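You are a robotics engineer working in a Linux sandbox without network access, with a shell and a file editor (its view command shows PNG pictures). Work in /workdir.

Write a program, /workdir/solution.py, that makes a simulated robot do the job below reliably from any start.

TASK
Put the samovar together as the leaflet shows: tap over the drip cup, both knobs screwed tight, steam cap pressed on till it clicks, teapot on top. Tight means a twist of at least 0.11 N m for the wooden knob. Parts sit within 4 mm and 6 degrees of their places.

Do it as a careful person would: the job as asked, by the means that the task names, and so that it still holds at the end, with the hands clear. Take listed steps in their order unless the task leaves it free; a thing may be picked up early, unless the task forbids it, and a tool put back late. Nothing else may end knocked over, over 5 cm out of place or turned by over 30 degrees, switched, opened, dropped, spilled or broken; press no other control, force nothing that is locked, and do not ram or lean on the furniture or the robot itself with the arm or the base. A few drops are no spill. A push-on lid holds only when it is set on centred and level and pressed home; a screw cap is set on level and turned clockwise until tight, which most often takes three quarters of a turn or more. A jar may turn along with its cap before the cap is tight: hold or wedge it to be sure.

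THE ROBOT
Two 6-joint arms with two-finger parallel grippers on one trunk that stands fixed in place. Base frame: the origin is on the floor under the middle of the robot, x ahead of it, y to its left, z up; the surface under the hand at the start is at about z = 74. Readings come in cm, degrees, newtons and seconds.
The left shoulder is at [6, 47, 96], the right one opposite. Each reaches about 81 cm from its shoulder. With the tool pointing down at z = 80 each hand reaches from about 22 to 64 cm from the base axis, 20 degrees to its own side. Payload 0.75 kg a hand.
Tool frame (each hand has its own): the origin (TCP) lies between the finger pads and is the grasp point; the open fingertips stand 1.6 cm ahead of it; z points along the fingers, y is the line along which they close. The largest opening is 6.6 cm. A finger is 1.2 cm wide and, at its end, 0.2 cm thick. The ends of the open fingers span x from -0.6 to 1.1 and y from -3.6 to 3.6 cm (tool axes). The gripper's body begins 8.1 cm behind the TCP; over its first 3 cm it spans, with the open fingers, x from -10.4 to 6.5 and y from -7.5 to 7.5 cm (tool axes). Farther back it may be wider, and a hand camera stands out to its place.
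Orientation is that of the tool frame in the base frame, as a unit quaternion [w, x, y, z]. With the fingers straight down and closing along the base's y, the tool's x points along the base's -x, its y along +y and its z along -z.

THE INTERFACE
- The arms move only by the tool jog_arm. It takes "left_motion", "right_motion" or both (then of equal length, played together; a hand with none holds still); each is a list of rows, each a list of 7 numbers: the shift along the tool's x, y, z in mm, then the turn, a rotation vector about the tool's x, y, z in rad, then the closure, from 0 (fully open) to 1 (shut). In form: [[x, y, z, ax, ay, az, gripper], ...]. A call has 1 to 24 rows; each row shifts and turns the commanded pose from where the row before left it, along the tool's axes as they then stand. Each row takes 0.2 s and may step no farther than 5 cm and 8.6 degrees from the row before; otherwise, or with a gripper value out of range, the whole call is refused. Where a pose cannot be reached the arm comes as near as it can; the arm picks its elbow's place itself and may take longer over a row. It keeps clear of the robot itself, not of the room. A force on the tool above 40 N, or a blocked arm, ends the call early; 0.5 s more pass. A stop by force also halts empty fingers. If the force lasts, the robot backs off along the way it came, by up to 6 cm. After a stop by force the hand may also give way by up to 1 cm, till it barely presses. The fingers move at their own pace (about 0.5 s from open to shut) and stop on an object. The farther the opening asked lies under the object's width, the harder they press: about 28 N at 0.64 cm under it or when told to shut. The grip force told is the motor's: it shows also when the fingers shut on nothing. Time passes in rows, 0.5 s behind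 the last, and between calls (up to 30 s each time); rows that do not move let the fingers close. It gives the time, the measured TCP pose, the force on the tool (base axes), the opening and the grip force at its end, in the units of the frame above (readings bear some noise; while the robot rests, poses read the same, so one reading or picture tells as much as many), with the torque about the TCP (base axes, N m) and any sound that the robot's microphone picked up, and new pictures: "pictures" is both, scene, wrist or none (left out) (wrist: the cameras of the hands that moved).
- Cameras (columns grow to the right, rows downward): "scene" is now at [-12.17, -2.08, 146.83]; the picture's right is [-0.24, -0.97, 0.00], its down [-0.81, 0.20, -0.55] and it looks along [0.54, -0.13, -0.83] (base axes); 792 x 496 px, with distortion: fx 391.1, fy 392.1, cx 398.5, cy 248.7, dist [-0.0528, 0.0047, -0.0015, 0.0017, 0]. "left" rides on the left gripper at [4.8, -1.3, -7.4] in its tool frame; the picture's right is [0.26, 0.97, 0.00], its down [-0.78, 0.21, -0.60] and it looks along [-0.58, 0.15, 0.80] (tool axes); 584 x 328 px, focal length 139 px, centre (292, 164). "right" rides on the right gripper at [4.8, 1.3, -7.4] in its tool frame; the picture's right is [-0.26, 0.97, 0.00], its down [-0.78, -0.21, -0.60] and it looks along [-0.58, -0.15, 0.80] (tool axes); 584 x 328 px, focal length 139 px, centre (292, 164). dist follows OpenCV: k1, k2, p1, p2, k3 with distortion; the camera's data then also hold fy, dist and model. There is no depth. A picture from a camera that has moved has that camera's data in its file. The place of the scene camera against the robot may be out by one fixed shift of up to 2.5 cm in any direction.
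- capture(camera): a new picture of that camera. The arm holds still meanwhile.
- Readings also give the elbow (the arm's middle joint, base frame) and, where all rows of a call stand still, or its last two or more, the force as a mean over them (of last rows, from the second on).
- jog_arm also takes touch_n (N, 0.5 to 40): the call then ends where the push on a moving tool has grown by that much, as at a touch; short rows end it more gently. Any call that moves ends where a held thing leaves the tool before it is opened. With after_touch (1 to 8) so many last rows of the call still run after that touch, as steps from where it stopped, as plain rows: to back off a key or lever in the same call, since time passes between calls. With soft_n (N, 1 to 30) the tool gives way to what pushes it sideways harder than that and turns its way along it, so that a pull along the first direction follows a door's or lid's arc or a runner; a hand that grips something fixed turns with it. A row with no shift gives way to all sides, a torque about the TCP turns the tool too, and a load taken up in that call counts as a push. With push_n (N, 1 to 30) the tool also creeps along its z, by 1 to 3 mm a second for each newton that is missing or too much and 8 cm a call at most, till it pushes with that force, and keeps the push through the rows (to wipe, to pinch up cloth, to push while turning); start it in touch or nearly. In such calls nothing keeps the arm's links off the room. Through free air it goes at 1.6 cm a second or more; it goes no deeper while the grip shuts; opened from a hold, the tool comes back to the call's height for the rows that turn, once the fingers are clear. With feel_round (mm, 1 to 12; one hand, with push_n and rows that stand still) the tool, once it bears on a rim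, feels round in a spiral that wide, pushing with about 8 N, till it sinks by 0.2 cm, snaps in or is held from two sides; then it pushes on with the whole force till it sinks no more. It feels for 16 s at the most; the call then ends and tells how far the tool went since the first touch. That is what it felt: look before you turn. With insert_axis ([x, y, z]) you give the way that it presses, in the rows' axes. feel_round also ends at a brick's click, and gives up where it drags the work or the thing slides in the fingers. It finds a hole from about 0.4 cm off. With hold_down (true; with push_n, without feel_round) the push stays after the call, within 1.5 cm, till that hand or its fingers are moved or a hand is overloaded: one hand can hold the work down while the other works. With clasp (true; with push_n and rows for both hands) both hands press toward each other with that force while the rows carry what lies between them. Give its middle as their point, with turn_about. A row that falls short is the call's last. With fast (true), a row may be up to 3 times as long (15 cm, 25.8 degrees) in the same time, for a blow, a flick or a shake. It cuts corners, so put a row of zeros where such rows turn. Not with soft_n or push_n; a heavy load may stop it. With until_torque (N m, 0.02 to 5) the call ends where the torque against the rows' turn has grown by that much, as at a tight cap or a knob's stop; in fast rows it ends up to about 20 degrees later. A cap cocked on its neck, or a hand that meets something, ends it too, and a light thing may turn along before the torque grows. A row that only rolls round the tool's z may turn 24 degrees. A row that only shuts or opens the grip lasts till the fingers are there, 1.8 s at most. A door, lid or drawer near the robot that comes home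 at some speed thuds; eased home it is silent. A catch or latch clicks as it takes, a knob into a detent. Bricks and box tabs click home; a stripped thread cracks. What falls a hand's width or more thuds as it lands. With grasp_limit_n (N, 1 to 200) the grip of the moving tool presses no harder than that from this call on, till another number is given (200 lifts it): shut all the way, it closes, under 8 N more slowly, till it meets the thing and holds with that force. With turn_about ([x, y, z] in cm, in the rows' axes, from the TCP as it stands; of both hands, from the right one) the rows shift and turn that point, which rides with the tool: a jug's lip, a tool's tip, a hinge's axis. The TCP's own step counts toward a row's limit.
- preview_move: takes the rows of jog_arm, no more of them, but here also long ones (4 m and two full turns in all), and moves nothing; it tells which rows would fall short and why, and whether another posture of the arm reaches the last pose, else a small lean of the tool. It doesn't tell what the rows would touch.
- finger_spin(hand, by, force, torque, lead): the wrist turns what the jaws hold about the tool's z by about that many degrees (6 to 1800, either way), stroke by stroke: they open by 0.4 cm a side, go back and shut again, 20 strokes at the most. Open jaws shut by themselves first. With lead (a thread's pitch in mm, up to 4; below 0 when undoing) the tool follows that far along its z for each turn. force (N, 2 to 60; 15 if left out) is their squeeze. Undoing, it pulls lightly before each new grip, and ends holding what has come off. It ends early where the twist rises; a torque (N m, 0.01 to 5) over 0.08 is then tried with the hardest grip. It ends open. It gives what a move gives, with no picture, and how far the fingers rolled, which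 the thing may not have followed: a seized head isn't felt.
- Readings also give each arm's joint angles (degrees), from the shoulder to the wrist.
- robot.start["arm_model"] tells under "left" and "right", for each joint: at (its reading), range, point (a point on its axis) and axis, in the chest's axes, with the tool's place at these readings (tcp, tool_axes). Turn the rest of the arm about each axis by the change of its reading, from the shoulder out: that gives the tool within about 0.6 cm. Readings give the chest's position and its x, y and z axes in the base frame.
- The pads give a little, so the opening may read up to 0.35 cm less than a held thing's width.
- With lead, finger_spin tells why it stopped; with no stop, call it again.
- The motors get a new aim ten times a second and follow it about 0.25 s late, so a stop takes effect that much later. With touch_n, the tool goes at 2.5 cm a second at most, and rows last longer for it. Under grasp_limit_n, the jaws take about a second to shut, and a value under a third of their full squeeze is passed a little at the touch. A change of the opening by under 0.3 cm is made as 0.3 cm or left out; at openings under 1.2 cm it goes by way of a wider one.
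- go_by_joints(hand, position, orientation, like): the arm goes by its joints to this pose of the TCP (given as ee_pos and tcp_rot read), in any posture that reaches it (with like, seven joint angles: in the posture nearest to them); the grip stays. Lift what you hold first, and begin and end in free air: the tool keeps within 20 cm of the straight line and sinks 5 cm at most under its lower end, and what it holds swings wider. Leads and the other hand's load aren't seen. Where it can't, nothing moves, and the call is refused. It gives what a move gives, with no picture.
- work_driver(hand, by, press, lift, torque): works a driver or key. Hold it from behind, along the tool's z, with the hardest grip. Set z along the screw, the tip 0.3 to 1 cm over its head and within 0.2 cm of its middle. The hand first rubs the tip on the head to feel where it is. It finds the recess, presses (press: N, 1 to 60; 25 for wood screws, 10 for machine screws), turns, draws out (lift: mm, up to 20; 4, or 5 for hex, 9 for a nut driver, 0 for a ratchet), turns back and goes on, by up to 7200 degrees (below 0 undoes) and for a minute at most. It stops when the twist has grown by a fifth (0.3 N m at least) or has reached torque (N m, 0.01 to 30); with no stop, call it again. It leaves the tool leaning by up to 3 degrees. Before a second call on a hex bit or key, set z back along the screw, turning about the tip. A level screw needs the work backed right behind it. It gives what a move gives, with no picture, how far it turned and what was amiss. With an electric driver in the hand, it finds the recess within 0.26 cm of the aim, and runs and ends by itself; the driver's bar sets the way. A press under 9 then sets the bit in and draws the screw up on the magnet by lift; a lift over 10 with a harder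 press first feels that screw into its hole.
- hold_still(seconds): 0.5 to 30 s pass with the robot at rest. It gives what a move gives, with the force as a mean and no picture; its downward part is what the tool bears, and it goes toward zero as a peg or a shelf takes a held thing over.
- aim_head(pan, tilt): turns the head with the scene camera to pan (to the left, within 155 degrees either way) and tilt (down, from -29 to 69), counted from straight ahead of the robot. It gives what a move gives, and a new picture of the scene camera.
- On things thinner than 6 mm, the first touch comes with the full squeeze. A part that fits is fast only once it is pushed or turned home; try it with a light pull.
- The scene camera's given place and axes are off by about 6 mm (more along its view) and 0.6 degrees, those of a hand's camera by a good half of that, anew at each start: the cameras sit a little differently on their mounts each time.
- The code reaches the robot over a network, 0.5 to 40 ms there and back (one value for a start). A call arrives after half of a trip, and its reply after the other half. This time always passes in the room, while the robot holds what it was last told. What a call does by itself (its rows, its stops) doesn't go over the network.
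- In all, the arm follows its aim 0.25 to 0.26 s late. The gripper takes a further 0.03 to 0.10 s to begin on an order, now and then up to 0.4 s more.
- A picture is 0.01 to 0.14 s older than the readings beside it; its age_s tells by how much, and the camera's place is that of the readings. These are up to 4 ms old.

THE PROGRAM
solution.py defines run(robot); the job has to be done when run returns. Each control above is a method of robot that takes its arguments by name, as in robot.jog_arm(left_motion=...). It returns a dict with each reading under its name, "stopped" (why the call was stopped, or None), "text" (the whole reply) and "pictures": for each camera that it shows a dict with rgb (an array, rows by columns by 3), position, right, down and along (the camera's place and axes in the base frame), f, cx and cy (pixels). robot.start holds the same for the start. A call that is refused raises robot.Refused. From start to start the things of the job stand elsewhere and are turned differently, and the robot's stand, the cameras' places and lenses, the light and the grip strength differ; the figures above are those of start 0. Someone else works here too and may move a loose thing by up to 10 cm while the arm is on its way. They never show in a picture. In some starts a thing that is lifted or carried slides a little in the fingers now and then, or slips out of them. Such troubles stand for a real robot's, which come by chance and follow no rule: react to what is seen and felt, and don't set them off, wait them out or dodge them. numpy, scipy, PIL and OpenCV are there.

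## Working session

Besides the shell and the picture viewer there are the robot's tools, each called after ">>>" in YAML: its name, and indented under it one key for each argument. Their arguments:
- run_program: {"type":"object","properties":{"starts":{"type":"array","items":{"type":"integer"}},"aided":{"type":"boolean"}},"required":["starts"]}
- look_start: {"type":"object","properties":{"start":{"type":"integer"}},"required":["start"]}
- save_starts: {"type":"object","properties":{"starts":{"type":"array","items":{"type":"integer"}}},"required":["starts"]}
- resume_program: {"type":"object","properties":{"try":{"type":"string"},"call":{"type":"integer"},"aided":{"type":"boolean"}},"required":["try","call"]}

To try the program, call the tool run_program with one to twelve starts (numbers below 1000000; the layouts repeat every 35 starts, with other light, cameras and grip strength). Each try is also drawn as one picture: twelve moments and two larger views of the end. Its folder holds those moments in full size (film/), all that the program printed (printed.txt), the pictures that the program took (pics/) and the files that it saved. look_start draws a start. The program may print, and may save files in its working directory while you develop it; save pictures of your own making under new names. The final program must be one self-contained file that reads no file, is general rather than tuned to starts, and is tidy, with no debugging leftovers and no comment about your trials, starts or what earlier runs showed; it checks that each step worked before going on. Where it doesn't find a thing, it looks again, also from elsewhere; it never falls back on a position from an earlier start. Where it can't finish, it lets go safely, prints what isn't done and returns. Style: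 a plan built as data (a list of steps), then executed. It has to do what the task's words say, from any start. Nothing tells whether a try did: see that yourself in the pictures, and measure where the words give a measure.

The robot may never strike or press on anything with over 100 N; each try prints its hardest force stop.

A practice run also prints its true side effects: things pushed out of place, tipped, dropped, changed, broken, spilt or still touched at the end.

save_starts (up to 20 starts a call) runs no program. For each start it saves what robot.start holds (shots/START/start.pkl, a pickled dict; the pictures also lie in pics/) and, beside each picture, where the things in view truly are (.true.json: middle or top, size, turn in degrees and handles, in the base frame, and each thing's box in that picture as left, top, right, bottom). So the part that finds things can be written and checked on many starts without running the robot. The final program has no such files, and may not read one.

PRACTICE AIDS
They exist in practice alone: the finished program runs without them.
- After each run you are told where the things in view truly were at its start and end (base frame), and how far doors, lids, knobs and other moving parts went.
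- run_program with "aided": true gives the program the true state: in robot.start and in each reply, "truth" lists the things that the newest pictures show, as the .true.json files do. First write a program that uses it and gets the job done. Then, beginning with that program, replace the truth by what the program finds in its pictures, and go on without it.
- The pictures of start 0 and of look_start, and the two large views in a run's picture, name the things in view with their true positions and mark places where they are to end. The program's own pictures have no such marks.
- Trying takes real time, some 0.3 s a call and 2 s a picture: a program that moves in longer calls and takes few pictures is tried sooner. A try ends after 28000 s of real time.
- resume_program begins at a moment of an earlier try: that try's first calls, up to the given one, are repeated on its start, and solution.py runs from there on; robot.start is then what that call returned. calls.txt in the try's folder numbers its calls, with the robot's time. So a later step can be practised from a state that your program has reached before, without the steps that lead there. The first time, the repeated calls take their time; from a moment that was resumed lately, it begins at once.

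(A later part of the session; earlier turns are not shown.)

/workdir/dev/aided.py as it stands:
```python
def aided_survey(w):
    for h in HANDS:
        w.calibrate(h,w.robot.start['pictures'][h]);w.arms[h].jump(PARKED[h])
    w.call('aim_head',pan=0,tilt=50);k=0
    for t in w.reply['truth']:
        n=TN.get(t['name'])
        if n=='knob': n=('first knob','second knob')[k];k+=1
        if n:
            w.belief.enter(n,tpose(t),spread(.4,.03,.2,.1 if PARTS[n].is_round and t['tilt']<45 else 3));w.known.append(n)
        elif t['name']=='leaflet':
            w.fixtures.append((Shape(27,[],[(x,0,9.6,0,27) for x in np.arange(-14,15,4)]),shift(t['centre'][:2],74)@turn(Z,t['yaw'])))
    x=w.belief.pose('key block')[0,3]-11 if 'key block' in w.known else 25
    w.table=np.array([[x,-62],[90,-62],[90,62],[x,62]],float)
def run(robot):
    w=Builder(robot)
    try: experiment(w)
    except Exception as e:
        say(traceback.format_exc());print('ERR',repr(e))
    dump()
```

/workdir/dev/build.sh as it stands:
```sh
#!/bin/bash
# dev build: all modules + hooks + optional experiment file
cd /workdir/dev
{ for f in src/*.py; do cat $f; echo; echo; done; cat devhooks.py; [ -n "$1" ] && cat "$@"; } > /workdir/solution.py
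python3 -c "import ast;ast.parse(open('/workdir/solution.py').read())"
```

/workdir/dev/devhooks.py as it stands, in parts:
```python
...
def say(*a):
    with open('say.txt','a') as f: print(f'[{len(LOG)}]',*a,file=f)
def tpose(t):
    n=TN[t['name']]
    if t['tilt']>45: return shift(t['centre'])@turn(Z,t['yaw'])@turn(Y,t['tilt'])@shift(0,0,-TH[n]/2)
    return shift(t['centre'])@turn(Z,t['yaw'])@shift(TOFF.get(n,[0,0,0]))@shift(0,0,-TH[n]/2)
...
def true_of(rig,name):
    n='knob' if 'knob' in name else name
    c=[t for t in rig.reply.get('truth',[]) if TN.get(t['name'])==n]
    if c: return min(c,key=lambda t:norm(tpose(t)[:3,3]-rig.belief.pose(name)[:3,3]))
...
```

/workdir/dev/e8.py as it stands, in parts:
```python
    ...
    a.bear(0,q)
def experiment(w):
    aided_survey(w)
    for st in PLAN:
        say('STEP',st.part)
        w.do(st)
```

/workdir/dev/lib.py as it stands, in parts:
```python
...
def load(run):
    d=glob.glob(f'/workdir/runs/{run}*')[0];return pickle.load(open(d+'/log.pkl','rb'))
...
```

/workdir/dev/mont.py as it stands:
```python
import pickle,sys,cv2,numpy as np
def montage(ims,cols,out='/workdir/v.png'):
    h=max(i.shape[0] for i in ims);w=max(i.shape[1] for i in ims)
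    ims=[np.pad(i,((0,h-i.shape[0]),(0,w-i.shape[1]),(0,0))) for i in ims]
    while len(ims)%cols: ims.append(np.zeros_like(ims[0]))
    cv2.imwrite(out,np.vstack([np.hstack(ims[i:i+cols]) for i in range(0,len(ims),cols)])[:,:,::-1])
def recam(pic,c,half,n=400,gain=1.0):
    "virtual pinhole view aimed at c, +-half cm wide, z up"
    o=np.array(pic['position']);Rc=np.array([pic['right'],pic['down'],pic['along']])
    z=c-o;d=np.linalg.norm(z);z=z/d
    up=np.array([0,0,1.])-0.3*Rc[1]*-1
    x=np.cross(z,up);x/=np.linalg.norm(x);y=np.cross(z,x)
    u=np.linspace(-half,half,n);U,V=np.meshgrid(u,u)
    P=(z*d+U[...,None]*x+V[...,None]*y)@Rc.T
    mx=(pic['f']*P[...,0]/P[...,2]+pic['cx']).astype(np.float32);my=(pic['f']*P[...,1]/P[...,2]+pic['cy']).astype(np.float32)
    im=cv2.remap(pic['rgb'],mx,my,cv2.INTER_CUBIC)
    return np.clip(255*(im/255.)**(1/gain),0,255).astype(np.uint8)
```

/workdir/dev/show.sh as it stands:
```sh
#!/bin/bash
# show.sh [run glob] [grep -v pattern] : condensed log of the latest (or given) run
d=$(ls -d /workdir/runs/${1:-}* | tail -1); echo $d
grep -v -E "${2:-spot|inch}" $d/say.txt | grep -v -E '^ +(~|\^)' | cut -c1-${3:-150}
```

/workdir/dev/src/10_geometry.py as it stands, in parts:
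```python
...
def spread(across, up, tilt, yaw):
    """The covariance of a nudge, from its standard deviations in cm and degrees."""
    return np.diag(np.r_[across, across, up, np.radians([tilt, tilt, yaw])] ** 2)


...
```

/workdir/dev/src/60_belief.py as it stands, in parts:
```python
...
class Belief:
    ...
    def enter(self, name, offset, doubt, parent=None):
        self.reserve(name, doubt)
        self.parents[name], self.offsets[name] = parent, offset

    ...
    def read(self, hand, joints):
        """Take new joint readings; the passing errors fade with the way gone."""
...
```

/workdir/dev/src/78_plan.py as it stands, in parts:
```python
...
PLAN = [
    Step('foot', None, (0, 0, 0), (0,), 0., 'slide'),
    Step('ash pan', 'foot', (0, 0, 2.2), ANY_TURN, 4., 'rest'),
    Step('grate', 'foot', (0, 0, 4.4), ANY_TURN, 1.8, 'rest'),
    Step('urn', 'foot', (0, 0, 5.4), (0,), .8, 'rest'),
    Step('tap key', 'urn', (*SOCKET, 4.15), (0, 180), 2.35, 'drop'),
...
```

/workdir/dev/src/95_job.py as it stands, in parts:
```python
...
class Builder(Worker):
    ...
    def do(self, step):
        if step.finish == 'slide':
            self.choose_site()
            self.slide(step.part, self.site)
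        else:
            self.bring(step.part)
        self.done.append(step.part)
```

>>> run_program:
  starts: [2]
  aided: true

```text
start 2: the program ran to its end; ended at 74 s after 38 calls; force stops 0; side effects: none; picture: runs/020_start2/film.png
truly, at the start (base frame, cm): samovar foot middle [49.6, -2.6, 77.1], turned -88.0 degrees; ash pan middle [32.8, -11.9, 75.0], turned 178.0 degrees; iron grate middle [36.8, -23.7, 75.4], turned -104.0 degrees; samovar urn middle [50.0, 19.9, 82.9], turned -12.0 degrees; ring lid middle [50.8, -21.4, 75.7], turned -88.0 degrees; samovar crown middle [54.7, -38.9, 76.2], turned -33.0 degrees; small teapot middle [33.4, -41.8, 77.9], turned -105.0 degrees; small teapot lid middle [25.4, -24.1, 75.6], turned 157.0 degrees; tap key middle [29.8, 22.7, 77.1], turned 121.0 degrees; wooden knob middle [22.4, -5.9, 75.2], turned -169.0 degrees; wooden knob middle [30.1, 10.4, 75.2], turned 43.0 degrees; steam cap middle [24.3, -13.5, 75.0], turned 35.0 degrees; key block middle [30.0, 31.0, 75.1], turned -90.0 degrees
truly, at the end (base frame, cm): samovar foot middle [44.1, -0.9, 77.1], turned -88.0 degrees; ash pan middle [32.8, -11.9, 75.0], turned 178.0 degrees; iron grate middle [36.8, -23.7, 75.4], turned -104.0 degrees; samovar urn middle [50.0, 19.9, 82.9], turned -12.0 degrees; ring lid middle [50.8, -21.4, 75.7], turned -88.0 degrees; samovar crown middle [54.7, -38.9, 76.2], turned -33.0 degrees; small teapot middle [33.4, -41.8, 77.9], turned -105.0 degrees; small teapot lid middle [25.4, -24.1, 75.6], turned 157.0 degrees; tap key middle [29.8, 22.7, 77.1], turned 121.0 degrees; wooden knob middle [41.4, -53.7, 75.2], turned -98.0 degrees; wooden knob middle [30.1, 10.4, 75.2],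 turned 43.0 degrees; steam cap middle [24.3, -13.5, 75.0], turned 35.0 degrees; leaflet middle [75.0, -32.7, 87.3], turned -91.0 degrees; key block middle [30.0, 31.0, 75.1], turned -90.0 degrees
ERR Trouble('the foot is not where it was')
```

```bash
cd /workdir/dev; ./show.sh 020 'spot|inch|dip|drag|opened|width|pick|in hand' 220 | sed -n '/STEP first knob/,$p' | awk '!/TURN/ || NR%2==0'
```

```text
(no output)
```

```bash
cd /workdir/dev; ./show.sh 020 'inch|dip|drag' 170 | tail -22 | head -14; python3 - <<'EOF'
exec(open('lib.py').read())
L,V=load('020')
for i in range(32,len(L)):
    r=L[i][2];print(i+1,L[i][0],r['time'],r['right_ee_pos'],[t['centre'] for t in r['truth'] if t['name']=='samovar foot'])
L,V=load('019')
for i in range(32,42):
    r=L[i][2];print(i+1,L[i][0],r['time'],r['right_ee_pos'],[t['centre'] for t in r['truth'] if t['name']=='samovar foot'])
EOF
```

```text
[28]   down [-0.11  0.16 -0.16  0.13  0.39  0.36] TRUE z [73.9, 76.6] c [41.4, -53.7, 75.2] tilt 92 yaw -111.0 belief-err [-1.35 -0.51 -0.16]
[30]   opened [-0.02  0.1   0.08 -0.23  0.39 -0.19] TRUE z [73.5, 77.0] c [41.0, -54.0, 75.2] tilt 92 yaw -141.0 belief-err [-1.65  0.34 -0.  ]
[32]     spot first knob  ok  d12 sh0.76 n78/79 sur0.3 [-0.03  0.03 -0.13] [ 0.2  0.3 -0.1] true-fit [0.93 0.58 0.13] yaw 137 tilt 92
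[32]   placed first knob [ 0.06  0.17 -0.    0.01  0.01  0.42] TRUE z [73.9, 76.6] c [41.4, -53.7, 75.2] tilt 92 yaw -98.0 belief-err [-0.78 -0.61 -0.  ]
[32] LEG foot right cost 1.7 True [55.5  -2.39 74.  ] -> [40.  0. 74.] yaw -88 lean 0 tilt 30
[38]     spot foot        BAD d22 sh0.22 n158/180 sur6.3 [-2.01  1.55 -0.36] [-0.7 -0.  -0.3] true-fit [-3.49  0.15  0.36] yaw 0 tilt 0
[38]     spot ring lid    ok  d25 sh0.74 n51/35 sur0.4 [0.47 0.21 0.18] [-0.2 -0.5  0.6] true-fit [-0.47 -0.21 -0.18] yaw -1 tilt 0
[38] Traceback (most recent call last):
  File "solution.py", line 1520, in run
    try: experiment(w)
  File "solution.py", line 1554, in experiment
    w.do(st)
  File "solution.py", line 1451, in do
    self.slide(step.part, self.site)
33 jog_arm 59.1 [41.72, -54.06, 80.75] [[49.6, -2.6, 77.1]]
34 jog_arm 63.7 [53.48, -41.97, 83.16] [[49.6, -2.6, 77.1]]
35 jog_arm 68.2 [59.04, -24.97, 86.08] [[49.6, -2.6, 77.1]]
36 jog_arm 72.8 [55.96, -6.23, 89.15] [[49.6, -2.6, 77.1]]
37 jog_arm 74.3 [56.05, -6.33, 85.25] [[44.1, -0.9, 77.1]]
38 capture 74.3 [56.05, -6.33, 85.25] [[44.1, -0.9, 77.1]]
33 jog_arm 59.0 [41.81, -54.26, 80.67] [[49.6, -2.6, 77.1]]
34 capture 59.0 [41.81, -54.26, 80.67] [[49.6, -2.6, 77.1]]
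35 jog_arm 60.4 [41.86, -54.25, 80.71] [[49.6, -2.6, 77.1]]
36 jog_arm 65.0 [53.79, -42.14, 83.37] [[49.6, -2.6, 77.1]]
37 jog_arm 69.5 [58.92, -25.16, 86.06] [[49.6, -2.6, 77.1]]
38 jog_arm 74.0 [56.15, -6.4, 89.05] [[49.6, -2.6, 77.1]]
39 jog_arm 75.6 [56.15, -6.44, 85.14] [[49.6, -2.6, 77.1]]
40 capture 75.6 [56.15, -6.44, 85.14] [[49.6, -2.6, 77.1]]
41 jog_arm 77.6 [56.27, -6.39, 82.15] [[49.6, -2.6, 77.1]]
42 capture 77.6 [56.27, -6.39, 82.15] [[49.6, -2.6, 77.1]]
```

```bash
cd /workdir/dev; python3 - <<'EOF'
s=open('e8.py').read()
s=s[:s.index('def experiment')]+'''def experiment(w):
    aided_survey(w)
    for st in PLAN:
        say('STEP',st.part)
        for k in range(3):
            try: w.do(st);break
            except Trouble as e:
                say('TROUBLE',e)
                if 'not where' not in str(e): raise
                n=str(e)[4:-20];t=true_of(w,n);w.belief.enter(n,tpose(t),spread(.4,.03,.2,3))
'''
open('e8.py','w').write(s)
EOF
./build.sh aided.py e8.py
```

```text
(no output)
```

>>> run_program:
  starts: [2]
  aided: true

```text
start 2: the program ran to its end; ended at 1462 s after 1081 calls; force stops 0; side effects: none; picture: runs/021_start2/film.png
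truly, at the start (base frame, cm): samovar foot middle [49.6, -2.6, 77.1], turned -88.0 degrees; ash pan middle [32.8, -11.9, 75.0], turned 178.0 degrees; iron grate middle [36.8, -23.7, 75.4], turned -104.0 degrees; samovar urn middle [50.0, 19.9, 82.9], turned -12.0 degrees; ring lid middle [50.8, -21.4, 75.7], turned -88.0 degrees; samovar crown middle [54.7, -38.9, 76.2], turned -33.0 degrees; small teapot middle [33.4, -41.8, 77.9], turned -105.0 degrees; small teapot lid middle [25.4, -24.1, 75.6], turned 157.0 degrees; tap key middle [29.8, 22.7, 77.1], turned 121.0 degrees; wooden knob middle [22.4, -5.9, 75.2], turned -169.0 degrees; wooden knob middle [30.1, 10.4, 75.2], turned 43.0 degrees; steam cap middle [24.3, -13.5, 75.0], turned 35.0 degrees; key block middle [30.0, 31.0, 75.1], turned -90.0 degrees
truly, at the end (base frame, cm): samovar foot middle [33.9, 0.3, 77.1], turned -89.0 degrees; ash pan middle [39.7, 0.3, 77.2], turned -105.0 degrees; iron grate middle [39.7, 0.3, 79.8], turned 166.0 degrees; samovar urn middle [36.2, 0.4, 88.3], turned -89.0 degrees; ring lid middle [39.7, 0.3, 93.5], turned -90.0 degrees; samovar crown middle [39.9, 0.5, 97.4], turned 79.0 degrees; small teapot middle [40.2, 0.9, 102.3], turned -91.0 degrees; small teapot lid middle [40.1, 1.0, 107.2], turned 61.0 degrees; tap key middle [27.7, 0.3, 86.7], turned 91.0 degrees; wooden knob middle [39.7, -5.9, 94.8], turned -100.0 degrees; wooden knob middle [39.7, 6.5, 94.7], turned 11.0 degrees; steam cap middle [33.9, 0.3, 93.9], turned -90.0 degrees; key block middle [30.0, 31.0, 75.1], turned -90.0 degrees
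```

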